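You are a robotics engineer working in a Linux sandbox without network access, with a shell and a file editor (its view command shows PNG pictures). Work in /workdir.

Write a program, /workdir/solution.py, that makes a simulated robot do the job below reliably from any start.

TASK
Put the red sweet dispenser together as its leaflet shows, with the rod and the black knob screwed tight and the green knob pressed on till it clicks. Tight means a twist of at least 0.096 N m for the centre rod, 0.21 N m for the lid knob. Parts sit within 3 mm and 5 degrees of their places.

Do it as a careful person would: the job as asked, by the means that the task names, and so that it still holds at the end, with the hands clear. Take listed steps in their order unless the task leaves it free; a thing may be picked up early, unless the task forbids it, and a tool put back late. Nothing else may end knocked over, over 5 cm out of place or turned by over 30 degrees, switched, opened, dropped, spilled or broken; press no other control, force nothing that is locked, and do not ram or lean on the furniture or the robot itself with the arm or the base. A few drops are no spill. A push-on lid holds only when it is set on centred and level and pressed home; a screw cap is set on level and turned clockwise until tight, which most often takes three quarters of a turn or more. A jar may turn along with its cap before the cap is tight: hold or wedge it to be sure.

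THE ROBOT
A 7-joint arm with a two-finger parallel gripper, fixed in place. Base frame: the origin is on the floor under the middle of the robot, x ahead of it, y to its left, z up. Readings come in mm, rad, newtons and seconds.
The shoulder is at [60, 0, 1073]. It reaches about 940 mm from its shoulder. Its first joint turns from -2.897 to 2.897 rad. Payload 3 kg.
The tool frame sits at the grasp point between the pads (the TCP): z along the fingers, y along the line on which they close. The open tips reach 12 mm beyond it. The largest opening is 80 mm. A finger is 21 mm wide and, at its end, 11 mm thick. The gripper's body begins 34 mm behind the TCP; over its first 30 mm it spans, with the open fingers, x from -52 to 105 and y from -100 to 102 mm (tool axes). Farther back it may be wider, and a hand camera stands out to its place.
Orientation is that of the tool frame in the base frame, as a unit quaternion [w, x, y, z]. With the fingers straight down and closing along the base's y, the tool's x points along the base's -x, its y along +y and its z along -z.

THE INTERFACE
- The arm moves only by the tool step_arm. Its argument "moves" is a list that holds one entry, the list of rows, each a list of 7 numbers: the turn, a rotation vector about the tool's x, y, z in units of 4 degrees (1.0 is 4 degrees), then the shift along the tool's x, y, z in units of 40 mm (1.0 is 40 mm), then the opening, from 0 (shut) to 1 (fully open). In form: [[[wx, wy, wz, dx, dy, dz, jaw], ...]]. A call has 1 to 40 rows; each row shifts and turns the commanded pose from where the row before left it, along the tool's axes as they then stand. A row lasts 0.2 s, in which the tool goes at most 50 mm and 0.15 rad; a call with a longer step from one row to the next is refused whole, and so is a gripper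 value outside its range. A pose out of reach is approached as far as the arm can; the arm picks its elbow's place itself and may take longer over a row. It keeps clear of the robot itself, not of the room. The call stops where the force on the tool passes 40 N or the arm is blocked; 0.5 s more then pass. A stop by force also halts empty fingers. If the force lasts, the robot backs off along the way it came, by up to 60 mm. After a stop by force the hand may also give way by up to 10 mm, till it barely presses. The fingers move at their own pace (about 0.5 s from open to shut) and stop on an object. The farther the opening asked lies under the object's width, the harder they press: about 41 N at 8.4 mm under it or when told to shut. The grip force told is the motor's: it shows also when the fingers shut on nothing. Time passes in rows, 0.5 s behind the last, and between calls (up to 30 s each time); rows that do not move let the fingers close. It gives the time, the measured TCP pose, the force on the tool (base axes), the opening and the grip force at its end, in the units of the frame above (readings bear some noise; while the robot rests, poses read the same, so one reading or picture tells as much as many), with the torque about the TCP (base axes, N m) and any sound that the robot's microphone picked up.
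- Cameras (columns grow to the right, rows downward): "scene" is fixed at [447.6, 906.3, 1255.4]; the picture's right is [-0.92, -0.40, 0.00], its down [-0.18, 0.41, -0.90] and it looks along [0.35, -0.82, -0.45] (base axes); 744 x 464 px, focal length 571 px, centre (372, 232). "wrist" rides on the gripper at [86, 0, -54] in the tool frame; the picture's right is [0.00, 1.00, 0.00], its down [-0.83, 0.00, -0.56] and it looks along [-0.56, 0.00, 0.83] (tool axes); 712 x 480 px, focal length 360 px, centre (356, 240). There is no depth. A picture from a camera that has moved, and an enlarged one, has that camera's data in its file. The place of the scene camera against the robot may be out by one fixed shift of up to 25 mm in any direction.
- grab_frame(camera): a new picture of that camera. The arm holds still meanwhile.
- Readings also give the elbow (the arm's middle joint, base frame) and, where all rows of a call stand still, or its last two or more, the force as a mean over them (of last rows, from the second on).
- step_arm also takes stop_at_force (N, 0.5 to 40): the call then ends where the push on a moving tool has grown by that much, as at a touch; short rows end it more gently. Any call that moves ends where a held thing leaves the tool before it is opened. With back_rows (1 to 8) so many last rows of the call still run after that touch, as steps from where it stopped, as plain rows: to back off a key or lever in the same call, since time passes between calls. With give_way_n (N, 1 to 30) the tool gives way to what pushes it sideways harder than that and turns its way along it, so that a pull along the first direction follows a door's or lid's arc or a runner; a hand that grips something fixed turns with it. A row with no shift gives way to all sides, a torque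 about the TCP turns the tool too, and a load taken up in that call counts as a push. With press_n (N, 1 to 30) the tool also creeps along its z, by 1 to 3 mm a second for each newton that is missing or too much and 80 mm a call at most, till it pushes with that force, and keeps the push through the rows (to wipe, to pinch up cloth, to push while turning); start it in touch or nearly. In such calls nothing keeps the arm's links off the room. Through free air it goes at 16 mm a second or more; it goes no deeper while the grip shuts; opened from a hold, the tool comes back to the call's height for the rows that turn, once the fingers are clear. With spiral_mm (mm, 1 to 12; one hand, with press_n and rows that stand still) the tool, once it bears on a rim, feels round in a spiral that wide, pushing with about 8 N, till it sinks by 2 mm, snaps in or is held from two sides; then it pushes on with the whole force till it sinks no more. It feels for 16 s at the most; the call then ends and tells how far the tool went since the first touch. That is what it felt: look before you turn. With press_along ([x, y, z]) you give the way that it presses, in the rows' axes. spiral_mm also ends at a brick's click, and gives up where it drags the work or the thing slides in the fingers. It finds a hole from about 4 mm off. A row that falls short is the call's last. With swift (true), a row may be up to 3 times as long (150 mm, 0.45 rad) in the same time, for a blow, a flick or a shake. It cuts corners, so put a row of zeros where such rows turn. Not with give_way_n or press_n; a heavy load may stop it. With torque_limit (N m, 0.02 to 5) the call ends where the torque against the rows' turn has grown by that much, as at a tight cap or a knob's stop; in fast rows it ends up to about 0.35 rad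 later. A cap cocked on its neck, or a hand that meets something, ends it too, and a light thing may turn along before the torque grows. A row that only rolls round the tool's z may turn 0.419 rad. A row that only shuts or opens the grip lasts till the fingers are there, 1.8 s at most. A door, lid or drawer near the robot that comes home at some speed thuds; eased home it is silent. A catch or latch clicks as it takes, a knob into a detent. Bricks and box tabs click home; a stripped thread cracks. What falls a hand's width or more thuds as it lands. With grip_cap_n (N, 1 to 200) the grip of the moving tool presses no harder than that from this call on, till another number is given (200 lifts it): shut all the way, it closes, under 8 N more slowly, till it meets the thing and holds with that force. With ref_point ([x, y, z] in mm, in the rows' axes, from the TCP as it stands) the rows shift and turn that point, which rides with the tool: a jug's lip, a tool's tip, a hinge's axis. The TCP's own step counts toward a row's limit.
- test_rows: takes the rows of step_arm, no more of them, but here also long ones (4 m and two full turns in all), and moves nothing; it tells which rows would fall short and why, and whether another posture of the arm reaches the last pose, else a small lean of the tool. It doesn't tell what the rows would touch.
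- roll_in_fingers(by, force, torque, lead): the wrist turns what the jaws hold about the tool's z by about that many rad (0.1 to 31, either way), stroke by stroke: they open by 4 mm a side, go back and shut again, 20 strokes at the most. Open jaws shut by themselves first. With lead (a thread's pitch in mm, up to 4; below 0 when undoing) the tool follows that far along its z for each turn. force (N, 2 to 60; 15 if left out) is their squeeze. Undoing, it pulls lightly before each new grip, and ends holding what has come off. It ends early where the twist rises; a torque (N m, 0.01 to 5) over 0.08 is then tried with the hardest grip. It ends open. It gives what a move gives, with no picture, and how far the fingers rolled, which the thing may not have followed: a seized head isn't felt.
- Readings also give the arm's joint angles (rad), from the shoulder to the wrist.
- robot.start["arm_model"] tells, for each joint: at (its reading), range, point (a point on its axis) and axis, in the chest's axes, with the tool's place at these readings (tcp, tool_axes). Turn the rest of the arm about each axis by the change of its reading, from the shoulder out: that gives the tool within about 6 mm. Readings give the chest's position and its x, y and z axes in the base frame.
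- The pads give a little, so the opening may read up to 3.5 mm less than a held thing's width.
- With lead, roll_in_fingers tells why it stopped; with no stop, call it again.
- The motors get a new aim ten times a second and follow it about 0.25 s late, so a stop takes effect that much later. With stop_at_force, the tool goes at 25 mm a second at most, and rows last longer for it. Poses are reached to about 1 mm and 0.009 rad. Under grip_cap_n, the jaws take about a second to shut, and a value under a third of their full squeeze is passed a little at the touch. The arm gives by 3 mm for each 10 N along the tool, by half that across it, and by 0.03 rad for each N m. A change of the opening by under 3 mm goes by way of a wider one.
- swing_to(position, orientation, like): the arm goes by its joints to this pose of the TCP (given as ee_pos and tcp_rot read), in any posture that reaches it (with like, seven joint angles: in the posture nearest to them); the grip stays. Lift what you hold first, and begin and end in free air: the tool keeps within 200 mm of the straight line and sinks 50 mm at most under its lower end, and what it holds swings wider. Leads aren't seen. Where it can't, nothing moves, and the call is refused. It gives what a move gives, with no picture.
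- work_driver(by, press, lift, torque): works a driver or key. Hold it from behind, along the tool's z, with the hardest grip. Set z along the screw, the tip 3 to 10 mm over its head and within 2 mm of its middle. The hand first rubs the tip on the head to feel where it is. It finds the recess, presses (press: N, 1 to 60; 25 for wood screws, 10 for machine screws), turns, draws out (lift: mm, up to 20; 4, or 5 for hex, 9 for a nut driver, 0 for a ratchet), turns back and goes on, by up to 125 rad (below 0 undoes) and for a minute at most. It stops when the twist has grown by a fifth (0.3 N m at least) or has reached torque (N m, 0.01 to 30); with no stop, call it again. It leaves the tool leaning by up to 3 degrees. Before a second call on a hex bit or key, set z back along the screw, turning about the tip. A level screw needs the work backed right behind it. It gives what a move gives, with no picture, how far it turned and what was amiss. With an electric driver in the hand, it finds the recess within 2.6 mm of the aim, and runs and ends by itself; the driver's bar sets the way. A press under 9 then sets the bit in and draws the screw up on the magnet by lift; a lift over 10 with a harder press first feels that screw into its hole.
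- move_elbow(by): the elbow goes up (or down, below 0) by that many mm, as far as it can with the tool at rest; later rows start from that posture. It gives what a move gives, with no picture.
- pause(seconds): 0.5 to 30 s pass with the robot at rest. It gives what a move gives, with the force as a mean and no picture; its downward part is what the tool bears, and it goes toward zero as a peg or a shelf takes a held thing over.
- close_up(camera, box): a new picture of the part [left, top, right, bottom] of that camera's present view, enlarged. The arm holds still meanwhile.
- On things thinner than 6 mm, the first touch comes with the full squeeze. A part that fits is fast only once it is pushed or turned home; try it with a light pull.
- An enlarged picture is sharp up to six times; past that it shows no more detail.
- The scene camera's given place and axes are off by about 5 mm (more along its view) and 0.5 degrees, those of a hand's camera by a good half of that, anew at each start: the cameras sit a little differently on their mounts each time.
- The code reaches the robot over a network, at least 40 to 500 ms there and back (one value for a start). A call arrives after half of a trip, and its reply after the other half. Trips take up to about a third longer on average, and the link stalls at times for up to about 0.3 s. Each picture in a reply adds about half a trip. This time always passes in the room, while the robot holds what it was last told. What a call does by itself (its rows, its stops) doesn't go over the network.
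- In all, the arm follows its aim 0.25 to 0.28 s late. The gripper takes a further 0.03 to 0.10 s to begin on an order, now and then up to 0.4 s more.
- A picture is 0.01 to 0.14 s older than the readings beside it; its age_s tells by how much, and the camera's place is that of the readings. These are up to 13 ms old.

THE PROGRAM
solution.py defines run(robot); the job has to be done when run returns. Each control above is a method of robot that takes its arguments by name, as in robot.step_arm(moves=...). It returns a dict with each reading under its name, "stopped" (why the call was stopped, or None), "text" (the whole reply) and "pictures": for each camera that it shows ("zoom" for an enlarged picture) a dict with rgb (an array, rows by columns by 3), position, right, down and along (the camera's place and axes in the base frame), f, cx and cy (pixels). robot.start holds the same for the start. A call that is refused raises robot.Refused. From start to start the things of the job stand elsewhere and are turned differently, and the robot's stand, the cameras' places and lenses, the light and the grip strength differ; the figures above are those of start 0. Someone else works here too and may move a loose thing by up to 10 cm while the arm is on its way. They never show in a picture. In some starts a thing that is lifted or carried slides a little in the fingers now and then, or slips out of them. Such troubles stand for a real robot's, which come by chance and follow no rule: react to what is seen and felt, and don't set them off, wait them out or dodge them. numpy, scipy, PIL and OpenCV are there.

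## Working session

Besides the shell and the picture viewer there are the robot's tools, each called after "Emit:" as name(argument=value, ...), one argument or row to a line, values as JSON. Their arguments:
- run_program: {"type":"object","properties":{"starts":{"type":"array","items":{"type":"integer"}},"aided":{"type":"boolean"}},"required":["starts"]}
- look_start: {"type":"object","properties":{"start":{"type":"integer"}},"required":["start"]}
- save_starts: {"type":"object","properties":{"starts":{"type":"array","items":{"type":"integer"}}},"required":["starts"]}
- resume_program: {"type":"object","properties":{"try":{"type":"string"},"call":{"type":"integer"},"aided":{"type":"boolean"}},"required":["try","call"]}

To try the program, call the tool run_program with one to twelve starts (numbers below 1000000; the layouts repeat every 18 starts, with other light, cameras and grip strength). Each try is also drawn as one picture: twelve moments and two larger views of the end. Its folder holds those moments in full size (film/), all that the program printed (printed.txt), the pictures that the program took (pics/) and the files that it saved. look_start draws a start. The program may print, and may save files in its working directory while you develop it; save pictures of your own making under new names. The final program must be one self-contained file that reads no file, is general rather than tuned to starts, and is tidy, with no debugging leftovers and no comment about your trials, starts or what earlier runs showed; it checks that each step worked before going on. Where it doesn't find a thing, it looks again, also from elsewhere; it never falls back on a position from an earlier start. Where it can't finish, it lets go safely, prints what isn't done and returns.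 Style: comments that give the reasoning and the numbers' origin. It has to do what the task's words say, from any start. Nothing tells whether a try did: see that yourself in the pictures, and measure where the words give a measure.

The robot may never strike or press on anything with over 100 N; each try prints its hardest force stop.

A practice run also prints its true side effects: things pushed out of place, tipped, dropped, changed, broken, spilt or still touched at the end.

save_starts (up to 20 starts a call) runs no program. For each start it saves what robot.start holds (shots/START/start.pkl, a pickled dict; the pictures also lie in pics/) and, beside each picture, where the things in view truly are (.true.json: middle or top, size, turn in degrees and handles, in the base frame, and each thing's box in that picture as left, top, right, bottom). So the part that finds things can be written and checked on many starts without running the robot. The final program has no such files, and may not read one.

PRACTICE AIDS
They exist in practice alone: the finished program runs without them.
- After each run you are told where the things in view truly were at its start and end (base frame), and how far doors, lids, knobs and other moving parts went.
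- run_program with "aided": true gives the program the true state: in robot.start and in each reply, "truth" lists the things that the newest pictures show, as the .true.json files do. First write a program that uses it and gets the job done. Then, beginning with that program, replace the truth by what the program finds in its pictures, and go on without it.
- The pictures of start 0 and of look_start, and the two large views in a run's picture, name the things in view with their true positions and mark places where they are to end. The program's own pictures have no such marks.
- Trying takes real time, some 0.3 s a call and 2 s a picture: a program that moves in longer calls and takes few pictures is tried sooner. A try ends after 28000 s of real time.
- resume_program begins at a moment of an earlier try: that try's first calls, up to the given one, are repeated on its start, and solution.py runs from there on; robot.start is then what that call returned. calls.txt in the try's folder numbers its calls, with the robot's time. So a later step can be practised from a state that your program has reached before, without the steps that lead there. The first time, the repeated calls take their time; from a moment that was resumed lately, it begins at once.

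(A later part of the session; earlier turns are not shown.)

```bash
cd /workdir; cat src/b_vision.py src/d_plan.py
```

```text
# ---------------------------------------------------------------- seeing

# The hand camera's nominal place on the tool; columns: right, down, along.
MOUNT = frame((86.1, 0, -53.7), [[0, -0.8269, -0.5624], [1, 0, 0], [0, -0.5624, 0.8269]])
DIRECTIONS = 8      # edge directions that a search tells apart


def finger_boxes(opening):
    """Pad, slanted stem and root of both fingers, as corner points in the tool frame."""
    sections = [(11, 0, 11), (-8, 0, 14), (-27, 14, 27), (-36, 14, 27)]     # z, inner y, outer y
    return [np.array([(x, side * (opening / 2 + y), z) for z, *ys in pair for y in ys
                      for x in (-10.5, 10.5)])
            for side in (-1, 1) for pair in zip(sections, sections[1:])]


class View:
    """One picture. error is the camera's offset on its mount, shared by all its pictures."""

    def __init__(self, picture, error, opening=None):
        axes = np.array([picture[k] for k in ("right", "down", "along")], float).T
        self.given = frame(picture["position"], Rotation.from_matrix(axes).as_matrix())
        self.error, self.f = error, picture["f"]
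        self.centre = np.array([picture["cx"], picture["cy"]]) - 0.5
        self.image = cv2.GaussianBlur(picture["rgb"].astype(np.float32), (0, 0), 1.0)
        self.tool = self.given @ inverse(MOUNT)
        self.free = np.zeros(self.image.shape[:2], np.uint8)
        self.free[4:-4, 4:-4] = 1
        self.cache = {}
        if opening is not None:
            for corners in finger_boxes(opening):
                # 1 mm more all round covers what the finger's model leaves out.
                corners = corners + np.sign(corners - corners.mean(0))
                hull = cv2.convexHull(self.project(carry(self.tool, corners)).astype(np.int32))
                cv2.fillConvexPoly(self.free, hull, 0)

    @property
    def pose(self):
        return self.given @ nudge(self.error)

    @property
    def eye(self):
        return self.pose[:3, 3]

    def project(self, points, pose=None):
        local = carry(inverse(self.pose if pose is None else pose), points)
        return local[..., :2] / np.maximum(local[..., 2:], 1.0) * self.f + self.centre

    def scale(self, point):
        """Pixels for each mm at this point."""
        return self.f / max(carry(inverse(self.pose), point)[2], 30.0)

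    def pixels(self, points, shifts=np.zeros((1, 3))):
        """Flat pixel numbers for each shift and point; those outside land on the masked border."""
        back = inverse(self.pose)
        x, y, depth = (carry(back, points).T.astype(np.float32)[:, None]
                       + (back[:3, :3] @ shifts.T).astype(np.float32)[..., None])
        scale = np.float32(self.f) / np.maximum(depth, 1)
        rows, columns = self.free.shape
        u, v = ((a * scale + float(c + 0.5)).clip(0, n - 1).astype(np.int32)
                for a, c, n in zip((x, y), self.centre, (columns, rows)))
        return v * columns + u

    def shows(self, points):
        return self.free.take(self.pixels(points)[0]) > 0

    def normals(self, points, tangents):
        along = unit(self.project(points + 0.2 * tangents) - self.project(points))
        return np.c_[along[:, 1], -along[:, 0]]

    def edge_maps(self, slack):
        """For each direction, how clear an edge (0 to 1) lies within slack pixels."""
        if "edges" not in self.cache:
            gx, gy = (cv2.Sobel(self.image, cv2.CV_32F, *d, scale=1 / 8) for d in ((1, 0), (0, 1)))
            xx, yy, xy = (gx * gx).sum(2), (gy * gy).sum(2), (gx * gy).sum(2)
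            contrast = np.hypot(xx - yy, 2 * xy) / (self.image.mean(2) + 40) ** 2
            # Grain and soft shadows change by under 1.5 % a pixel, the drum's rim by 4 %.
            strength = contrast ** 2 / (contrast ** 2 + 0.02 ** 4)
            angle = np.arctan2(2 * xy, xx - yy)
            self.cache["edges"] = [
                (255 * strength * np.cos(angle - 2 * np.pi * k / DIRECTIONS).clip(0) ** 2)
                .astype(np.uint8) for k in range(DIRECTIONS)]
        if slack not in self.cache:
            disc = cv2.getStructuringElement(cv2.MORPH_ELLIPSE, (2 * slack + 1,) * 2)
            maps = [cv2.dilate(m, disc) for m in self.cache["edges"]]
            # Clutter has edges in all directions; a true edge has none across it.
            self.cache[slack] = np.array([cv2.addWeighted(m, 1, maps[k - DIRECTIONS // 2], -0.4, 0)
                                          for k, m in enumerate(maps)])
        return self.cache[slack]

    def colour(self, name):
        """Where the picture has this colour. Ratios of channels outlast changes of light."""
        if name not in self.cache:
            red, green, blue = np.moveaxis(np.log(self.image + 4), 2, 0)
            a, b = red - green, blue - green
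            table = (a < -0.07) & (a > -0.3) & (b - a > -0.06) & (b < 0.1) & (self.free > 0)
            light = green - np.median(green[table] if table.mean() > 0.03 else green)
            tinge = np.median(a[table]) if table.mean() > 0.03 else -0.17
            grey = (abs(a + 0.1) < 0.22) & (abs(b) < 0.25)
            self.cache.update(
                red=(a > 0.42) & (abs(b) < 0.3), yellow=(a > 0) & (a < 0.5) & (b < -0.5),
                wood=(a > 0.08) & (a < 0.42) & (b < -0.18) & (b > -0.7),
                blue=(a < -0.3) & (b > 0.24), green=(a < -0.32) & (b < -0.22),
                white=grey & (light > 0.1), black=grey & (light < -0.33), grey=grey,
                steel=grey & (a > tinge + 0.05))
        return self.cache[name]


def unhidden(points, eye, hiders):
    seen = np.ones(len(points), bool)
    for shape, pose in hiders:
        seen &= ~shape.hides(carry(inverse(pose), points), carry(inverse(pose), eye))
    return seen


def thinned(count, most):
    return np.linspace(0, count - 1, min(count, most)).astype(int)


def visible_edges(shape, pose, view, hiders=(), most=400):
    """Up to `most` edge points (own frame) that face the view, and their normals in it."""
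    points, tangents = shape.edges(carry(inverse(pose), view.eye), 2 * most)
    chosen = thinned(len(points), most)
    chosen = chosen[unhidden(carry(pose, points[chosen]), view.eye, hiders)]
    points, tangents = points[chosen], tangents[chosen]
    return points, view.normals(carry(pose, points), tangents @ pose[:3, :3].T)


def colour_share(shape, pose, views, shifts, hiders=(), most=24):
    """How much of the thing would have its colour at each shift from pose."""
    # Standing, the rod mirrors the table; lying, it mirrors the ceiling.
    colour = "steel" if shape is ROD and abs(pose[2, 2]) < 0.3 else shape.colour
    if not colour:
        return np.ones(len(shifts))
    coloured, sampled = np.zeros(len(shifts)), np.zeros(len(shifts))
    core = carry(pose, shape.core[thinned(len(shape.core), most)])
    for view in views:
        at = view.pixels(core[unhidden(core, view.eye, hiders)], shifts)
        free = view.free.take(at)
        # Close by, the hand's shadow and highlights leave little of a part's lightness.
        vague = colour in ("white", "steel", "black") and view.f / apart(view.pose, pose) > 1.8
        coloured += (view.colour("grey" if vague else colour).take(at) * free).sum(1)
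        sampled += free.sum(1)
    return coloured / np.maximum(sampled, 1)


def match(shape, pose, views, shifts=np.zeros((1, 3)), slack=0.0, hiders=(), most=400, least=0.3):
    """How well (0 to 1) edges and colour agree with the thing at each shift from pose.

    slack is how far, in mm, an edge may be off. Where under the share `least`
    of the edges is in view, the score drops, so that it can't be high by chance.
    """
    found, sought = np.zeros(len(shifts)), np.zeros(len(shifts))
    for view in views:
        points, normals = visible_edges(shape, pose, view, hiders, most)
        maps = view.edge_maps(int(np.clip(round(slack * view.scale(pose[:3, 3])), 1, 8)))
        kind = np.rint(np.arctan2(normals[:, 1], normals[:, 0]) / np.pi * DIRECTIONS).astype(int)
        at = view.pixels(carry(pose, points), shifts)
        free = view.free.take(at)
        found += (maps.take(at + kind % DIRECTIONS * view.free.size) * free).sum(1) / 255
        sought += free.sum(1)
    score = found / np.maximum(sought, least * min(most, len(shape.points)))
    # Highlights bleach up to a third of a glossy part.
    return score * (colour_share(shape, pose, views, shifts, hiders, most // 4) / 0.7).clip(max=1)


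def grid(radius, step, first=(1, 0, 0), second=(0, 1, 0)):
    steps = np.arange(-(radius // step), radius // step + 1) * step
    a, b = (g.reshape(-1, 1) for g in np.meshgrid(steps, steps))
    return a * np.array(first) + b * np.array(second)


def best_match(shape, poses, views, shifts, slack, hiders=(), most=120, least=0.3):
    """The best of these poses under these shifts: (score, pose)."""
    best = (0.0, poses[0])
    for pose in poses:
        scores = match(shape, pose, views, shifts, slack, hiders, most, least)
        if scores.max() > best[0]:
            # With slack the best shifts form a plateau; its middle is the answer.
            top = shifts[scores.argmax()]
            plateau = (scores > 0.97 * scores.max()) & (length(shifts - top) < 3 * slack + 0.1)
            best = (scores.max(), shift(*shifts[plateau].mean(0)) @ pose)
    return best


def nearest_edges(view, at, normals, window):
    """From each pixel in `at`, the signed distance to the edge along its normal, and a weight."""
    steps = np.arange(-np.ceil(window) - 1, np.ceil(window) + 1.1, 0.5)
    across = (at[:, None] + normals[:, None] * steps[:, None]).astype(np.float32)
    along = np.c_[-normals[:, 1], normals[:, 0]].astype(np.float32)[:, None]
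    profile = sum(cv2.remap(view.image, across + k * along, None, cv2.INTER_LINEAR)
                  for k in (-1, 0, 1)) / 3
    slope = length(profile[:, 2:] - profile[:, :-2])
    left, mid, right = slope[:, :-2], slope[:, 1:-1], slope[:, 2:]
    contrast = mid / (profile.mean((1, 2))[:, None] + 40)
    peaks = (mid >= left) & (mid > right)
    merit = peaks * np.sqrt(contrast) * np.exp(-(steps[2:-2] / window) ** 2)
    i, k = np.arange(len(at)), merit.argmax(1)
    fine = (left[i, k] - right[i, k]) / (left[i, k] - 2 * mid[i, k] + right[i, k] - 1e-9) / 4
    weight = peaks[i, k] * contrast[i, k] ** 4 / (contrast[i, k] ** 4 + 0.02 ** 4)
    return steps[2:-2][k] + fine.clip(-0.25, 0.25), weight


def fit(shape, pose, views, spread, hiders=(), windows=(2.0, 1.5, 1.0, 0.8, 0.6, 0.6),
        camera_spread=None):
    """The pose near `pose` at which the model's edges lie on those of the pictures.

    spread: how far each shift (mm) and turn (degrees) of the thing's own frame
    may be off; 0 keeps it. With camera_spread the camera's offset is fitted too.
    """
    units = np.array([1, 1, 1, DEG, DEG, DEG])
    sigma = np.r_[spread * units, np.zeros(6) if camera_spread is None else camera_spread * units]
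    loose = np.flatnonzero(sigma)
    x = np.r_[np.zeros(6), views[0].error]
    for window in windows:
        normal, pull = np.diag(np.ones(len(loose))), -x[loose] / sigma[loose]
        for view in views:
            now = pose @ nudge(x[:6])
            points, normals = visible_edges(shape, now, view, hiders, max(400, len(shape.points) // 3))
            seen = view.shows(carry(now, points))
            points, normals = points[seen], normals[seen]
            if len(points) < 8:
                continue

            def pixels(y):
                return view.project(carry(pose @ nudge(y[:6]), points), view.given @ nudge(y[6:]))

            at, reach = pixels(x), max(window * view.scale(now[:3, 3]), 1.5)
            miss, weight = nearest_edges(view, at, normals, reach)
            # Neighbouring points share their errors, so each counts as good to 1.5 pixels only.
            weight = weight / (1 + (miss / (0.4 * reach)) ** 2) ** 2 / 1.5 ** 2
            slopes = np.array([((pixels(x + 0.01 * sigma * (np.arange(12) == k)) - at) * normals)
                               .sum(1) * 100 for k in loose])
            normal += (slopes * weight) @ slopes.T
            pull += (slopes * weight) @ miss
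        x[loose] += np.linalg.solve(normal, pull) * sigma[loose]
        views[0].error[:] = x[6:]
    return pose @ nudge(x[:6])


def search(shape, attitudes, views, spots):
    """Rough poses of the thing resting at these spots in any of these attitudes, best first.

    Its outline is taken to stay the same within a tile of 56 mm.
    """
    found = {}
    for attitude in attitudes:
        likely = spots[colour_share(shape, attitude, views, spots) > 0.3]
        for tile in np.unique(np.rint(likely[:, :2] / 56), axis=0):
            pose = shift(*tile * 56, spots[0, 2]) @ attitude
            seeing = [v for v in views if v.shows(carry(pose, shape.middle) + grid(28, 28)).any()]
            best = best_match(shape, [pose], seeing, grid(28, 3.5), 2.3, most=64, least=len(views) / 4)
            found[tuple(tile)] = max(best, found.get(tuple(tile), best), key=lambda f: f[0])
    return [pose for score, pose in sorted(found.values(), key=lambda f: -f[0]) if score > 0.1]


CAMERA_SPREAD = np.array([3, 3, 3, 0.4, 0.4, 0.4])      # mm and degrees, from the data sheet


def calibrate(site, views):
    """Fits the dispenser's pose and the camera's offset on its mount to the same pictures.

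    The rim has several edges close together, which a fit from afar would mix
    up. So each picture is first matched by itself, and the offset that explains
    their disagreement is the start for the common fit.
    """
    error = views[0].error
    marks = BASE.points[::15]
    seen = []
    for view in views:
        poses = [site @ shift(z=z) @ turn(z=yaw * DEG) for z in range(-8, 9, 2) for yaw in (-2, 0, 2)]
        _, pose = best_match(BASE, poses, [view], grid(8, 1), 0.5, most=200)
        pose = fit(BASE, pose, [view], np.array([2, 2, 2, 0, 0, 1.5]), windows=(1.5, 1.2, 1, 0.8))
        shown = marks[view.shows(carry(pose, marks))]
        seen.append((view, shown, view.project(carry(pose, shown))))
    sigma = np.r_[5, 5, 2, 1e-3, 1e-3, 2, CAMERA_SPREAD] * np.tile([1, 1, 1, DEG, DEG, DEG], 2)

    def misses(x):
        return np.concatenate([x / sigma] + [
            (view.project(carry(site @ nudge(x[:6]), shown), view.given @ nudge(x[6:])) - at).ravel()
            for view, shown, at in seen])

    x = least_squares(misses, np.r_[np.zeros(6), error], x_scale=sigma, loss="soft_l1").x
    error[:] = x[6:]
    site = shift(*carry(site, x[:3])) @ turn(z=heading(site) + x[5])
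    return fit(BASE, site, views, np.array([3, 3, 2, 0, 0, 1]), camera_spread=CAMERA_SPREAD,
               windows=(1.2, 1.0, 0.8, 0.8, 0.6, 0.6))


# ---------------------------------------------------------------- planning

SHOULDER = np.array([60.0, 0.0, 1073.0])
# From the arm model of robot.start: shoulder to elbow, elbow to wrist, the
# wrist's offset from the tool's axis, and the TCP's distance from that offset.
UPPER_ARM, FOREARM, WRIST_OFFSET, HAND_LENGTH = 326.6, 392.8, 88.0, 207.0
ROLL_LIMITS = (-3.648, 2.077)       # the last joint; 0 has the camera on the robot's side
ROLL_MIDDLE = sum(ROLL_LIMITS) / 2


def dot(a, b):
    return (a * b).sum(-1, keepdims=True)


def posture(poses):
    """For tool poses: elbow, wrist, skew, last joint's angle, and strain.

    The elbow is taken to stay up. The wrist's place depends on the forearm's
    direction, and that on the wrist's place; a few rounds settle both. Skew is
    the sideways lean of a nearly straight wrist, for which the forearm has to
    spin. Strain is 1 at the end of the arm's range and 0 a safe margin before it.
    """
    x, z = poses[:, :3, 0], poses[:, :3, 2]
    wrist = flange = poses[:, :3, 3] - HAND_LENGTH * z
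    for _ in range(4):
        span = length(wrist - SHOULDER)[:, None]
        out = unit((wrist - SHOULDER) * (1, 1, 0))
        rise = np.arcsin((wrist - SHOULDER)[:, 2:] / span)
        lift, drop = (np.arccos(np.clip((a * a + span * span - b * b) / (2 * a * span), -1, 1))
                      for a, b in ((UPPER_ARM, FOREARM), (FOREARM, UPPER_ARM)))
        elbow = SHOULDER + UPPER_ARM * (out * np.cos(rise + lift) + UP * np.sin(rise + lift))
        pitch = rise - drop - 12.1 * DEG        # the forearm is cranked at the elbow
        side = np.cross(UP, out)
        hinge = np.cross(out * np.cos(pitch) + UP * np.sin(pitch), z)
        bend = dot(hinge, side)
        # With a straight wrist the hinge is undefined, and the elbow gives way instead.
        offset = unit(np.cross(z, hinge * np.tanh(bend / 0.1) + 0.05 * side))
        wrist = flange - WRIST_OFFSET * offset
    roll = np.arctan2(dot(np.cross(x, offset), z), -dot(x, offset))[:, 0]
    roll = ROLL_MIDDLE + wrap(roll - ROLL_MIDDLE)
    span, bend, sideways = span[:, 0], bend[:, 0], abs(dot(z, side))[:, 0]
    strain = 1 - np.min([(UPPER_ARM + FOREARM - span) / 11, (span - 200) / 40, (bend + 0.55) / 0.15,
                         np.maximum(bend / 0.25, (0.45 - sideways) / 0.15),
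                         (roll - ROLL_LIMITS[0]) / 0.25, (ROLL_LIMITS[1] - roll) / 0.25], 0)
    return elbow, wrist, sideways * (bend < 0.2), roll, strain


def joints(pose):
    """About the joint angles of the elbow-up posture; 14.6 and 26.7 degrees are the links' cranks."""
    elbow, wrist, _, roll, _ = (values[0] for values in posture(pose[None]))
    out, upper = unit((wrist - SHOULDER) * (1, 1, 0)), unit(elbow - SHOULDER)
    lift = np.arctan2(upper @ out, upper[2]) - 14.6 * DEG
    bend = np.arccos(upper @ unit(wrist - elbow)) + 26.7 * DEG
    lean = np.arctan2(pose[:3, 2] @ out, -pose[2, 2])
    return np.array([bearing(wrist), lift, 0, bend, 0, np.pi - lift - bend - lean, roll])


def skin(low, high, step, gap):
    """Points on the faces of a box, each with the gap that it has to keep."""
    axes = [np.linspace(a, b, int(np.ceil((b - a) / step)) + 1) for a, b in zip(low, high)]
    points = np.stack(np.meshgrid(*axes), -1).reshape(-1, 3)
    points = points[((points == low) | (points == high)).any(1)]
    return np.c_[points, np.full(len(points), gap)]


# The hand in the tool frame, from the data sheet, pictures and touch: its body, the camera and the
# plug on its side as boxes; then as balls the body's round bulge, the camera's bracket and the last links.
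HAND = np.vstack(
    [skin((-32, -102, -97), (32, 102, -37), 17, 3), skin((79, -14, -82), (109, 14, -49), 16, 3),
     skin((-32, -104, -150), (32, 104, -100), 35, 8),
     [(0, -53, -84, 55), (0, -27, -84, 54), (0, 0, -86, 54), (0, 27, -81, 54), (0, 53, -76, 55)],
     [(x, 0, -100 + 0.4 * (x - 30), 22) for x in (45, 60, 75)],
     [(42, -42, -125, 42), (0, 0, -125, 55), (0, 0, -150, 60), (0, 0, -180, 65), (0, 0, -215, 68),
      (0, 0, -250, 68)]])
# The forearm as balls: share of the way from wrist to elbow, offset to the left, radius.
# Near the wrist it runs as a plate on the left side.
FOREARM_BALLS = np.array([(t, 0, 75) for t in np.linspace(0, 1, 8)] + [(t, 80, 55) for t in (0, 0.12, 0.24, 0.36)])
# One finger from its pad's face outward: the tip, and the stem, which is twice as thick.
FINGER = np.vstack([skin((-10.5, 0, -3), (10.5, 12, 11), 11, 0), skin((-10.5, 4, -25), (10.5, 24, -3), 11, 0)])


def hand_points(opening):
    """The hand with its fingers at this opening."""
    finger = FINGER + (0, opening / 2, 0, 0)
    return np.vstack([HAND, finger, finger * (1, -1, 1, 1)])


def clearance(poses, points, obstacles, most_strain=0.0):
    """For each tool pose, how near (mm) the points on the tool and the forearm come to anything.

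    Out of reach counts as infinitely deep inside.
    """
    poses = np.array(poses)
    elbow, wrist, _, _, strain = posture(poses)
    nearest, reached = np.full(len(poses), -np.inf), strain < most_strain
    poses, elbow, wrist = poses[reached], elbow[reached, None], wrist[reached, None]
    placed = points[:, :3] @ poses[:, :3, :3].transpose(0, 2, 1) + poses[:, None, :3, 3]
    left = unit(np.cross(poses[:, None, :3, 3] - wrist, poses[:, None, :3, 2]))
    placed = np.hstack([placed, wrist + FOREARM_BALLS[:, :1] * (elbow - wrist) + FOREARM_BALLS[:, 1:2] * left])
    gaps = np.r_[points[:, 3], FOREARM_BALLS[:, 2]]
    nearest[reached] = np.min([(shape.distance(carry(inverse(pose), placed)) - gaps).min(1)
                               for shape, pose in obstacles], 0)
    return nearest


def bearing(point):
    return np.arctan2(point[1] - SHOULDER[1], point[0] - SHOULDER[0])


def polar(pose):
    """Bearing, radius and height about the shoulder, and yaw (unwrapped), pitch and roll."""
    point = pose[:3, 3]
    yaw, pitch, roll = Rotation.from_matrix((pose @ DOWN)[:3, :3]).as_euler("ZYX")
    yaw = wrap(yaw - bearing(point) + ROLL_MIDDLE) - ROLL_MIDDLE
    return np.array([bearing(point), length((point - SHOULDER)[:2]), point[2], yaw, pitch, roll])


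def unpolar(values):
    angle, radius, height, yaw, pitch, roll = values
    return (shift(*SHOULDER[:2]) @ turn(z=angle) @ shift(radius, 0, height) @ turn(z=yaw)
            @ turn(y=pitch) @ turn(x=roll) @ DOWN)


def hops(corners):
    """The way through these polar corners as short hops, each a list of poses 20 mm apart.

    A hop by the joints bulges by about 6 mm over 130 mm of reach or height, and
    hardly at all in bearing and yaw.
    """
    found = []
    for p, q in zip(corners, corners[1:]):
        count = int(np.ceil(length((q - p) * (150, 1, 1, 50, 250, 250)) / 130))
        steps = int(np.ceil(length((q - p) * (max(p[1], q[1]), 1, 1, 170, 250, 250)) / 20 / max(count, 1)))
        found += [[unpolar(p + (q - p) * (k + (i + 1) / steps) / count) for i in range(steps)]
                  for k in range(count)]
    return found


ROOM = 20.0     # the air that the hand keeps round itself where it can


def strain_allowed(pose):
    """On the way a part of the margin may be used up, and as much as the arm uses already."""
    return max(posture(pose[None])[4][0], 0) + 0.3


def ways_between(a, b):
    """Lists of polar corners from a to b: straight, then ever higher, then with a step aside.

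    Going round the shoulder keeps a way in reach and the last joint inside its range.
    """
    ways = []
    for rise, radius in itertools.product((0, 30, 60, 100, 150, 220), (1e3, 680, 560, 500, 440)):
        ups = [np.r_[p[:2], max(a[2], b[2]) + rise, p[3:]] for p in (a, b)]
        ins = [np.r_[p[0], min(p[1], radius), p[2:]] for p in ups]
        if radius < max(a[1], b[1]):
            ways += [[ups[0], *ins, ups[1]], ins]
        elif radius == 1e3:
            ways.append(ups)
    # Where a lean would fold the wrist too far on the way, the hand goes upright in between.
    ways += [[p * (1, 1, 1, 1, 0, 0) for p in way] for way in ways]
    for step in itertools.product((-0.1, 0.1, -0.25, 0.25), (0, -100), (0, 60)):
        ways.append([p + np.r_[step, 0, 0, 0] for p in (a, b)])
    return [[a, *way, b] for way in [[]] + ways]


def open_route(start, goal, points, obstacles, dislike):
    """Hops from start to goal, each with its least clearance, or None.

    dislike rates places of the TCP in mm of room that are worth giving up to avoid them.
    """
    strain, ends = strain_allowed(start), np.array([start, goal])
    at_ends = clearance(ends, points, obstacles, strain)[:, None]
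    best, best_shortfall = None, np.inf
    for way in map(hops, ways_between(polar(start), polar(goal)) if np.isfinite(at_ends).all() else []):
        if not way:
            return []
        poses = np.vstack(way)
        # Near the two ends there can't be more room than they have themselves.
        away = length(poses[:, :3, 3] - ends[:, None, :3, 3])
        wanted = (at_ends - 2 + 0.2 * away).min(0).clip(max=ROOM)
        needed = (at_ends.clip(0, 3) - 4 + 0.04 * away + (at_ends + 0.3 * away).clip(max=0)).min(0).clip(max=3)
        found = clearance(poses, points, obstacles, strain)
        shortfall = (max((wanted - found).max(), 0)
                     + max(dislike(poses[:, :3, 3]).max() - dislike(ends[:, :3, 3]).max() - 1.5, 0))
        if shortfall < best_shortfall and (found > needed).all():
            least = np.minimum(found, np.r_[at_ends[0], found[:-1]])
            least = np.minimum.reduceat(least, np.cumsum([0] + [len(hop) for hop in way[:-1]]))
            best, best_shortfall = list(zip(way, least)), shortfall
            if shortfall <= 0:
                break
    return best


def way_out(pose, points, obstacles):
    """Small shifts from a cramped pose to one with room: each frees the hand most, or lifts it."""
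    steps = np.array([s for s in itertools.product((-6, 0, 6), (-6, 0, 6), (0, 6)) if any(s)])
    strain = strain_allowed(pose)
    poses, room = [pose], clearance([pose], points, obstacles, strain)[0]
    while room < ROOM and len(poses) < 40:
        onward = [shift(*step) @ poses[-1] for step in steps]
        found = clearance(onward, points, obstacles, strain)
        k = np.argmax(found + 0.1 * steps[:, 2])
        if found[k] < min(room, 2) - 0.2:
            break
        poses.append(onward[k])
        room = found[k]
    return poses


def route(start, goal, points, obstacles, dislike):
    """As open_route; where that finds none, the hand first works free of what hems in its ends."""
    way = open_route(start, goal, points, obstacles, dislike)
    if way is None:
        out, back = (way_out(end, points, obstacles) for end in (start, goal))
        way = open_route(out[-1], back[-1], points, obstacles, dislike)
        if way is not None:
            return [(out, 0)] + way + [(back[::-1], 0)]
    return way
```

```bash
cd /workdir; cat src/e_scene.py
```

```text
# ---------------------------------------------------------------- knowing where things are

TABLE_HEIGHT = 740.0    # a usual table; only the first guess, the pictures give the true height
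BOARD_TOP = 12.0
FREE = np.array([4, 4, 4, 6, 6, 4])     # spreads for fit


class Part:
    """A part of the dispenser.

    width: the thickness of what the fingers grip; floor: the height on the part
    that their tips stay above; wall: the radius of the wall, if that is gripped.
    seat: its foot's place on the dispenser; entry: the height at which its foot
    first meets the dispenser. thread: the height at which its thread catches;
    torque: what it is screwed to. sure: the lowest match that counts as seeing it.
    """

    def __init__(self, name, shape, width, floor, seat, entry, wall=0.0, thread=0.0, torque=0.0,
                 sure=0.6):
        self.name, self.shape, self.width, self.floor, self.wall = name, shape, width, floor, wall
        self.seat, self.entry, self.sure = shift(*seat), entry, sure
        self.thread, self.torque = thread, torque


ROD_TOP = 231.5
# Seats and entries were felt with the parts themselves. The gear and the drum are held high, so
# that the palm clears the rim and the rod. The torques are a quarter or more over what is asked.
PARTS = [
    Part("gear", GEAR, 24, 7, (0, 0, 66), STUD_TOP),
    Part("wheel", WHEEL, 36, 15, (0, 0, 71), STUD_TOP),
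    Part("guard", GUARD, 48, 3, (0, 0, 87.5), STUD_TOP),
    Part("rod", ROD, 18, 84, (0, 0, 104), STUD_TOP, thread=111, torque=0.14, sure=0.45),
    Part("drum", DRUM, 3, 95, (0, 0, 95.5), 104, wall=52.4, sure=0.45),
    Part("lid", LID, 39, 10, (0, 0, 200), ROD_TOP),
    Part("black knob", BLACK_KNOB, 30, 2, (0, 0, 224), ROD_TOP, thread=227.5, torque=0.27),
    Part("green knob", GREEN_KNOB, 34, 4, (*PIN, 60), 71.5),
    Part("cup", CUP, 54, 15, (*TRAY_RING, 8), 12.4),
]


def spins(step, span=360):
    return [turn(z=a * DEG) for a in np.arange(-span / 2, span / 2 + (span < 360), step)]


def settled(shape, attitude):
    """The thing, turned like this, on a level surface with its middle above the origin."""
    low = carry(attitude, shape.hull - shape.middle)[:, 2].min()
    return shift(z=-low) @ attitude @ shift(*-shape.middle)


def flipped(shape, pose):
    """The pose with the thing's ends swapped."""
    return pose @ shift(*2 * shape.middle) @ turn(y=np.pi)


@cache
def rests(shape):
    """How a thing can rest: upright, on its side unless it is flat, and on its head."""
    side = min((settled(shape, turn(y=a * DEG)) for a in range(80, 101)),
               key=lambda pose: carry(pose, shape.middle)[2])
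    return [np.eye(4)] + [side] * shape.tall + [flipped(shape, np.eye(4))] * (shape not in (ROD, DRUM))


def nearest_rest(shape, pose, surface):
    """The pose into which the thing would settle on a surface at this height."""
    rest = min(rests(shape), key=lambda r: abs(tilt(r) - tilt(pose)))
    spin = np.arctan2(pose[1, 2], pose[0, 2]) if tilt(rest) else heading(pose)
    return shift(*carry(pose, shape.middle)[:2], surface) @ turn(z=spin) @ rest


def turns_of(shape, rest):
    """The turns about the vertical that look different: 3 mm at the thing's ends apart, or 20 degrees."""
    if shape is GUARD:
        return spins(20)
    if shape is BOARD:
        return spins(6, 180)
    return spins(min(6 / shape.middle[2] / DEG, 20)) if abs(rest[2, 2]) < 0.3 else [np.eye(4)]


def spread(shape, sizes):
    """Only the guard and the board show how they are turned about their axis."""
    return sizes * np.r_[np.ones(5), shape in (GUARD, BOARD)]


def sliding(pose):
    """Spreads for fit that let a thing at this pose only slide and spin on a level surface."""
    plumb = np.arange(3) == abs(pose[2, :3]).argmax()
    return np.r_[3 * ~plumb, 4 * plumb]


def overview(angle):
    """A drawn-in tool pose at this bearing, 85 mm above the finished dispenser."""
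    return unpolar([angle, 400, TABLE_HEIGHT + 330, 0, 0, 0])


class Scene:
    """What is known of the table and the things on it, and the ways of looking at them."""

    def __init__(self, arm):
        self.arm = arm
        self.places = {}        # shape: pose, for all that isn't in the hand or in the dispenser
        self.fitted = []        # the parts that are in their places
        self.load = None        # (shape, pose in the tool frame) of what the hand holds
        self.mirages = []       # (shape, pose) where a close look showed nothing

    @property
    def site(self):
        return self.places[BASE]

    def things(self, *but):
        known = list(self.places.items()) + [(p.shape, self.site @ p.seat) for p in self.fitted]
        return [thing for thing in known if thing[0] not in but]

    def hiders(self, *but):
        held = [(self.load[0], self.arm.pose @ self.load[1])] if self.load else []
        return self.things(TABLE, *but) + [h for h in held if h[0] not in but]

    def bulk(self):
        """Points on the hand and on what it holds."""
        points = hand_points(max(self.arm.width, 80 * self.arm.jaw))
        if self.load:
            hull = carry(self.load[1], self.load[0].hull)
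            points = np.vstack([points, np.c_[hull, np.zeros(len(hull))]])
        return points

    def inset(self, points):
        """How far inside the table's edges these points are."""
        return (TABLE.boxes[0, 1, :2] - abs(carry(inverse(self.places[TABLE]), points)[..., :2])).min(-1)

    def exposure(self, points):
        """A part is best carried low and over the table, so that it comes to no harm should it fall."""
        return bool(self.load) * ((35 - self.inset(points)).clip(0) / 3 + points[:, 2] / 25)

    def go(self, goal):
        """Moves through free air."""
        way = route(self.arm.aim, goal, self.bulk(), self.things(), self.exposure)
        if way is None:
            raise Setback("there is no free way")
        for poses, room in way:
            # Rows run straight, but let the elbow wander till a joint meets its end.
            # So where there is room the arm goes by its joints, into a known posture.
            # Where it is tight the hand feels its way; 8 N would shift the dispenser.
            if not (room > 15 and self.arm.swing_to(poses[-1], room - 3)
                    or self.arm.follow(poses, 45, 0.14, rest=1, stop_at_force=6)):
                raise Setback(self.arm.reply["stopped"] or "the arm fell short")

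    # ---- where to look from

    def vantages(self, targets, distances):
        """Tool poses with 25 mm of air that have one of the targets just above the fingers."""
        poses = np.array([shift(*target) @ hand(bearing(target) + yaw * DEG, lean * DEG)
                          @ shift(*-carry(MOUNT, (0, -0.1 * distance, distance)))
                          for target in targets for distance in distances
                          for yaw in (-70, -35, 0, 35, 70) for lean in (-25, -12, 0, 15)])
        points = self.bulk() if self.load else hand_points(80)
        return poses[clearance(poses, points, self.things()) > 25]

    def look_from(self, vantage, *ball):
        """A picture from there, past open fingers unless they hold something."""
        self.go(vantage)
        if not self.load and self.arm.jaw < 1:
            self.arm.grip(80)
        return self.arm.look(*ball)

    def sees(self, tool, points, *but):
        x, y, depth = carry(inverse(tool @ MOUNT), points).T
        framed = (abs(x) < 0.9 * depth) & (y > -0.6 * depth) & (y < 0.25 * depth)
        return framed & unhidden(points, carry(tool, MOUNT[:3, 3]), self.things(TABLE, *but))

    def effort(self, poses):
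        """The way to these poses in mm, with a turn of 1 rad taken as 100 mm."""
        here = polar(self.arm.aim)
        return np.array([length((polar(p) - here) * (600, 1, 1, 100, 100, 100)) for p in poses])

    def table_spots(self, step):
        """Points on the free part of the table, as far as the arm reaches."""
        spots = self.places[TABLE][:3, 3] + grid(510, step)
        spots = spots[(self.inset(spots) > 0) & (length(spots - SHOULDER) < 980)]
        for shape in (BASE, LEAFLET):
            if shape in self.places:
                spots = spots[shape.distance(carry(inverse(self.places[shape]), spots + 5 * UP)) > 8]
        return spots

    def survey(self):
        """Pictures that between them show nearly every spot of the table twice."""
        spots = self.table_spots(40) + 10 * UP
        targets = self.table_spots(170)
        poses = self.vantages(targets + np.random.uniform(-40, 40, targets.shape) * (1, 1, 0),
                              (300, 420))
        seen = np.array([self.sees(p, spots) & (length(spots - carry(p, MOUNT[:3, 3])) < 520)
                         for p in poses])
        wanted, views = np.where(seen.any(0), 3.0, 0), []
        while len(views) < 6 and (seen @ wanted).max() > 0.06 * len(spots):
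            k = np.argmax(seen @ wanted * (1 - self.effort(poses) / 2500))
            views.append(self.look_from(poses[k]))
            wanted[seen[k]] = np.where(wanted[seen[k]] > 1, 1, 0)
            seen[length(poses[:, :3, 3] - poses[k, :3, 3]) < 100] = False
        return views

    def look_at(self, shape, pose, others=(), margin=None, distance=230):
        """A picture from where the thing shows best, and from another side than the other views.

        With a margin (mm) it is enlarged to the thing and that much round it.
        """
        middle = carry(pose, shape.middle)
        points = carry(pose, shape.hull[thinned(len(shape.hull), 40)])
        poses = self.vantages([middle], (distance + shape.radius / 2, 1.4 * distance))
        if not len(poses):
            raise Setback("there is no place to look from")
        rays = np.array([carry(p, MOUNT[:3, 3]) for p in poses]) - middle
        merit = (np.array([self.sees(p, points, shape).mean() for p in poses])
                 - self.effort(poses) / 2500 - length(rays) / 800)
        for view in others:
            merit += np.minimum(length(unit(rays) - unit(view.eye - middle)), 0.5)
        return self.look_from(poses[merit.argmax()], *([middle, shape.radius + margin] if margin else []))

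    # ---- the dispenser and the furniture

    def reddest(self, views):
        """Where a column of the dispenser's size would be red in all views."""
        column = Shape(colour="red", core=[arc(r, z) for r in (25, 50) for z in (15, 45, 75, 95)])
        spots = (*SHOULDER[:2], TABLE_HEIGHT) + grid(900, 12)
        spots = spots[length((spots - SHOULDER)[:, :2]) < 900]
        return spots[np.prod([colour_share(column, np.eye(4), [view], spots, most=80)
                              for view in views], 0).argmax()]

    def find_dispenser(self):
        """Finds the dispenser from a high, drawn-in pose; returns the picture."""
        self.places = {TABLE: shift(600, 0, TABLE_HEIGHT + 140)}    # stands for all that is unknown
        scene = [View(self.arm.robot.start["pictures"]["scene"], np.zeros(6))]
        first = bearing(self.reddest(scene))
        for angle in [first, first, 0.0, 0.8, -0.8]:
            view = self.look_from(overview(angle))
            poses = [shift(*self.reddest(scene + [view]))]
            score, site = best_match(BASE, [poses[0] @ s for s in spins(5)], [view], grid(42, 3), 2)
            if score > 0.55:
                self.places = {BASE: fit(BASE, site, [view], sliding(site), windows=(4, 3, 2, 2))}
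                return view
            scene = []
        raise Setback("the dispenser isn't to be seen")

    def find_furniture(self, views):
        """The dispenser faces the table's front, and the leaflet stands somewhere behind it."""
        table = self.site
        # Lines on the floor look like the table's front edge, so the nearest clear edge counts.
        for ahead in range(100, -151, -50):
            score, pose = best_match(TABLE_FRONT, [self.site @ s for s in spins(1, 40)], views,
                                     np.arange(ahead, ahead + 51, 3)[:, None] * self.site[:3, 0], 4)
            if score > 0.7:
                table = fit(TABLE_FRONT, pose, views, np.array([6, 0, 0, 0, 0, 2]), windows=(6, 4, 3))
                break
        table = best_match(TABLE_SIDES, [table], views,
                           np.arange(-300, 301, 6)[:, None] * table[:3, 1], 4)[1]
        table = fit(TABLE_SIDES, table, views, np.array([0, 6, 0, 0, 0, 0]), windows=(5, 4, 3))
        self.places[TABLE] = self.places[SHELVING] = table
        cards = [table @ shift(100, 0, 5) @ s @ turn(y=LEAFLET_LEAN) for s in spins(2, 40)]
        score, card = best_match(LEAFLET, cards, views, grid(200, 6), 4)
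        if score > 0.6:
            self.places[LEAFLET] = fit(LEAFLET, card, views, FREE / 2, windows=(6, 4, 3))

    def measure_dispenser(self):
        """Close pictures from five sides give its pose and the camera's offset on the hand."""
        views = []
        for yaw, lean, back, height in [(0, -20, 30, 220), (85, 0, 0, 140), (0, 0, 0, 140),
                                        (-85, 0, 0, 140), (0, 25, 0, 160)]:
            goal = (shift(*self.site[:3, 3]) @ turn(z=bearing(self.site[:3, 3]))
                    @ shift(-back, 0, height) @ hand(yaw * DEG, lean * DEG))
            if clearance([goal], hand_points(80), self.things())[0] > 10:
                views.append(self.look_from(goal))
                if len(views) == 1:
                    self.places[BASE] = best_match(BASE, [self.site @ s for s in spins(2, 16)],
                                                   views, grid(15, 1.5), 1)[1]
        for _ in range(2):
            self.places[BASE] = calibrate(self.site, views)
        scores = [match(BASE, self.site, [view], slack=0.5)[0] for view in views]
        LOG("calibrated", show(self.site), self.arm.error[:3], self.arm.error[3:] / DEG, np.array(scores))
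        SNAP(self, "calibrated", None, views, self.site)
        if len(views) < 4 or min(scores) < 0.6:
            raise Setback("the pictures of the dispenser don't agree")
        self.places[TABLE][2, 3] = self.site[2, 3]
        return views

    def firm_parts(self):
        """The base and the fitted parts that have under 0.5 mm of play, as one shape; what hides it."""
        layers = [(BASE, 0)] + [(p.shape, p.seat[2, 3]) for p in self.fitted
                                if p.shape in (ROD, DRUM, LID, BLACK_KNOB)]
        return stacked(layers), self.hiders(*(shape for shape, _ in layers))

    def track_dispenser(self, views):
        """Follows the dispenser, which stands loose, through small pushes.

        Tells whether it is still about there. A glance past a held part can
        tell that, but its many like rims make any wider search there unsafe.
        """
        shape, hiders = self.firm_parts()
        seen = fit(shape, self.site, views, np.array([2, 2, 0, 0, 0, 1]), hiders)
        before, after = (match(shape, pose, views, slack=0.4, hiders=hiders, most=1200, least=0.03)[0]
                         for pose in (self.site, seen))
        LOG("  site %.2f %.2f" % (before, after), show(inverse(self.site) @ seen)[[0, 1, 5]])
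        if after > max(before + 0.04, 0.65):
            self.places[BASE] = seen
        return max(before, after) > 0.62

    def recover_dispenser(self):
        """Measures the dispenser anew from two sides, wherever within 110 mm it is now."""
        views, site = [], self.site
        for _ in range(2):
            views.append(self.look_at(self.firm_parts()[0], site, views, distance=280))
            shape, hiders = self.firm_parts()
            for reach, step, turns in [(111, 3, spins(4, 96)), (5, 0.7, spins(1, 6))]:
                site = best_match(shape, [site @ s for s in turns], views, grid(reach, step),
                                  0.7 * step, hiders, 500)[1]
            site = fit(shape, site, views, np.array([2, 2, 0, 0, 0, 1]), hiders)
            old, new = (match(shape, pose, views, slack=0.5, hiders=hiders, most=1200, least=0.1)[0]
                        for pose in (self.site, site))
            LOG("  site anew %.2f %.2f" % (old, new), show(inverse(self.site) @ site)[[0, 1, 5]])
            if new > max(old + 0.02, 0.62):
                self.places[BASE] = site
            site = self.site
        SNAP(self, "anew", None, views, site)

    # ---- loose things

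    def is_possible(self, shape, pose):
        """Whether the thing would rest on the table or on something there, and not inside it."""
        hull = carry(pose, shape.hull)
        gap = min(other.distance(carry(inverse(place), hull)).min() for other, place in self.things(shape))
        on_its_tip = shape is ROD and tilt(pose) > 110 * DEG
        return -5 < gap < BOARD_TOP + 3 and self.inset(carry(pose, shape.middle)) > 0 and not on_its_tip

    def candidates(self, shape, views, ways, near=None):
        """(match, pose) of the likeliest places where the thing rests in one of these ways, best first."""
        spots = self.table_spots(8)
        if near is not None:
            spots = spots[length((spots - carry(near, shape.middle))[:, :2]) < 125]
        rough = []
        for rest in ways:
            attitudes = [t @ rest for t in turns_of(shape, rest)]
            found = search(shape, attitudes, views, spots)
            if shape not in (BOARD, DRUM) and BOARD in self.places:
                on_board = spots[BOARD.distance(carry(inverse(self.places[BOARD]), spots)) < 1]
                found = search(shape, attitudes, views, on_board + BOARD_TOP * UP)[:3] + found
            rough += [(pose, len(attitudes)) for pose in found if self.is_possible(shape, pose)][:7]
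        found, hiders = [], self.hiders(shape)
        for pose, count in rough:
            middle = shift(*carry(pose, shape.middle))
            turns = spins(90 / count, 360 / count) if count > 1 else [np.eye(4)]
            pose = best_match(shape, [middle @ t @ inverse(middle) @ pose for t in turns], views,
                              grid(7.5, 1.5), 1.2, hiders)[1]
            pose = fit(shape, pose, views, spread(shape, sliding(pose)), hiders, (2.5, 2, 1.5))
            # What shows in only one of many pictures is doubtful, and so is what has misled before.
            score = match(shape, pose, views, slack=1.2, hiders=hiders, least=len(views) / 4)[0]
            score -= 0.15 * sum(other is shape and apart(place, pose) < 25 for other, place in self.mirages)
            if self.is_possible(shape, pose):
                found.append((score, pose))
        return sorted(found, key=lambda f: -f[0])

    def likeliest(self, shape, views, near=None, toppled=False):
        """(match, pose) of the best candidate. Where it may have toppled, that has to fit better than standing."""
        found = self.candidates(shape, views, rests(shape)[:1], near)
        if toppled and not (found and found[0][0] > 0.85):
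            found += [(score - 0.04, pose) for score, pose in self.candidates(shape, views, rests(shape)[1:], near)]
        LOG("  likeliest", NAMES[shape], [(round(s, 2), show(inverse(self.site) @ p)[:3].round().tolist(), round(tilt(p) / DEG)) for s, p in sorted(found, key=lambda f: -f[0])[:3]])
        return max(found, key=lambda f: f[0], default=(0.0, None))

    def note_all(self, views, lost=None):
        """Notes every loose thing anew. Those with a colour come first: they can't be mistaken."""
        loose = [BOARD] + [p.shape for p in PARTS if p not in self.fitted]
        self.places = {shape: pose for shape, pose in self.places.items() if shape not in loose}
        for shape in sorted(loose, key=lambda s: (s is lost, s.colour is None, s is BLACK_KNOB)):
            score, pose = self.likeliest(shape, views, toppled=shape is lost)
            if score > 0.35:
                self.places[shape] = pose

    def rest_pose(self, shape, pose, views):
        """The match and pose of a free fit; a thing that rests level on something is held to that."""
        hiders = self.hiders(shape)
        pose = fit(shape, pose, views, spread(shape, FREE), hiders, (3, 2, 1.5, 1, 0.8, 0.6))
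        LOG("  free", show(inverse(self.site) @ pose))
        for surface in self.site[2, 3] + np.array([0, BOARD_TOP]):
            rest = nearest_rest(shape, pose, surface)
            if (abs(tilt(rest) - tilt(pose)) < 6 * DEG
                    and length(carry(rest, shape.middle) - carry(pose, shape.middle)) < 3):
                pose = fit(shape, rest, views, spread(shape, sliding(rest)), hiders)
        return match(shape, pose, views, slack=0.7, hiders=hiders)[0] * self.is_possible(shape, pose), pose

    def any_attitude(self, shape, pose, views):
        """The best match near pose with the thing's axis pointing any way."""
        middle, found = shift(*carry(pose, shape.middle)), []
        shifts = np.vstack([grid(12, 3) + z * UP for z in range(-6, 16, 3)])
        for slant in np.arange(0, 181, 15) * DEG:
            poses = [middle @ spin @ turn(y=slant) @ shift(*-shape.middle)
                     for spin in spins(360 / max(1, int(24 * np.sin(slant))))]
            rough = best_match(shape, poses, views, shifts, 2, self.hiders(shape), 60)[1]
            found.append(self.rest_pose(shape, rough, views))
        return max(found, key=lambda f: f[0])

    def right_way_round(self, shape, pose, views):
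        """The drum's two ends are alike, and a knob's differ only by the hole in its foot."""
        ends = [pose, flipped(shape, pose)]
        if shape is DRUM:
            return min(ends, key=tilt)
        if shape not in (BLACK_KNOB, GREEN_KNOB):
            return pose

        def facing(view, end):
            shown = view.shows(end[None, :3, 3]) & unhidden(end[None, :3, 3], view.eye, self.hiders(shape))
            return shown[0] * unit(end[:3, 3] - view.eye) @ end[:3, 2]

        def best_sight():
            return max((facing(view, end), k, i) for k, view in enumerate(views) for i, end in enumerate(ends))

        while best_sight()[0] < 0.3 and len(views) < 5:
            views = views + [self.look_at(shape, pose, views, margin=25)]
        _, k, i = best_sight()
        centre, ring = (views[k].image.mean(2).take(views[k].pixels(carry(ends[i], arc(radius, 0.6)[0])))
                        for radius in (1.5, 9))
        LOG("  hole", best_sight(), np.median(centre) / np.percentile(ring, 25))
        # A hole has two thirds of the brightness round it at most; a plain top is as bright all over.
        return ends[i] if np.median(centre) < 0.83 * np.percentile(ring, 25) else ends[1 - i]

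    def inspect(self, part):
        """Measures the part from two sides; tells whether it was found near its last place."""
        shape, pose = part.shape, self.places[part.shape]
        views = [self.look_at(shape, pose)]
        stayed = match(shape, pose, views, grid(4, 1), 1.2, self.hiders(shape)).max()
        score, elsewhere = self.likeliest(shape, views, pose, toppled=stayed < part.sure + 0.15)
        if score > stayed + 0.1:
            pose = self.places[shape] = elsewhere
        views.append(self.look_at(shape, pose, views, margin=25))
        pose = best_match(shape, [pose], views, grid(8, 1), 1.0, self.hiders(shape))[1]
        score, pose = self.rest_pose(shape, pose, views)
        if score < part.sure + 0.2 or tilt(pose) > 0:
            views.append(self.look_at(shape, pose, views, margin=25))
            score, pose = self.rest_pose(shape, pose, views)
            other = self.any_attitude(shape, pose, views)
            score, pose = other if other[0] > score + 0.03 else (score, pose)
        if score > part.sure:
            pose = self.right_way_round(shape, pose, views)
        SNAP(self, "inspect", part, views, pose)
        LOG("inspect", part.name, round(stayed, 2), round(score, 2), show(inverse(self.site) @ pose)[:3], round(tilt(pose) / DEG), TRUE(part, pose))
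        if score > part.sure:
            self.places[shape] = pose
        else:
            self.mirages.append((shape, self.places[shape]))
        return score > part.sure

    def locate(self, part):
        """The part's pose, from close by; where it isn't found there, the whole table is searched."""
        for attempt in range(4):
            if attempt:
                self.note_all(self.survey(), lost=part.shape)
            for _ in range(2):
                with suppress(Setback):     # the place may be one that the camera can't get at
                    if part.shape in self.places and self.inspect(part):
                        return self.places[part.shape]
        raise Setback("it isn't to be seen")
```

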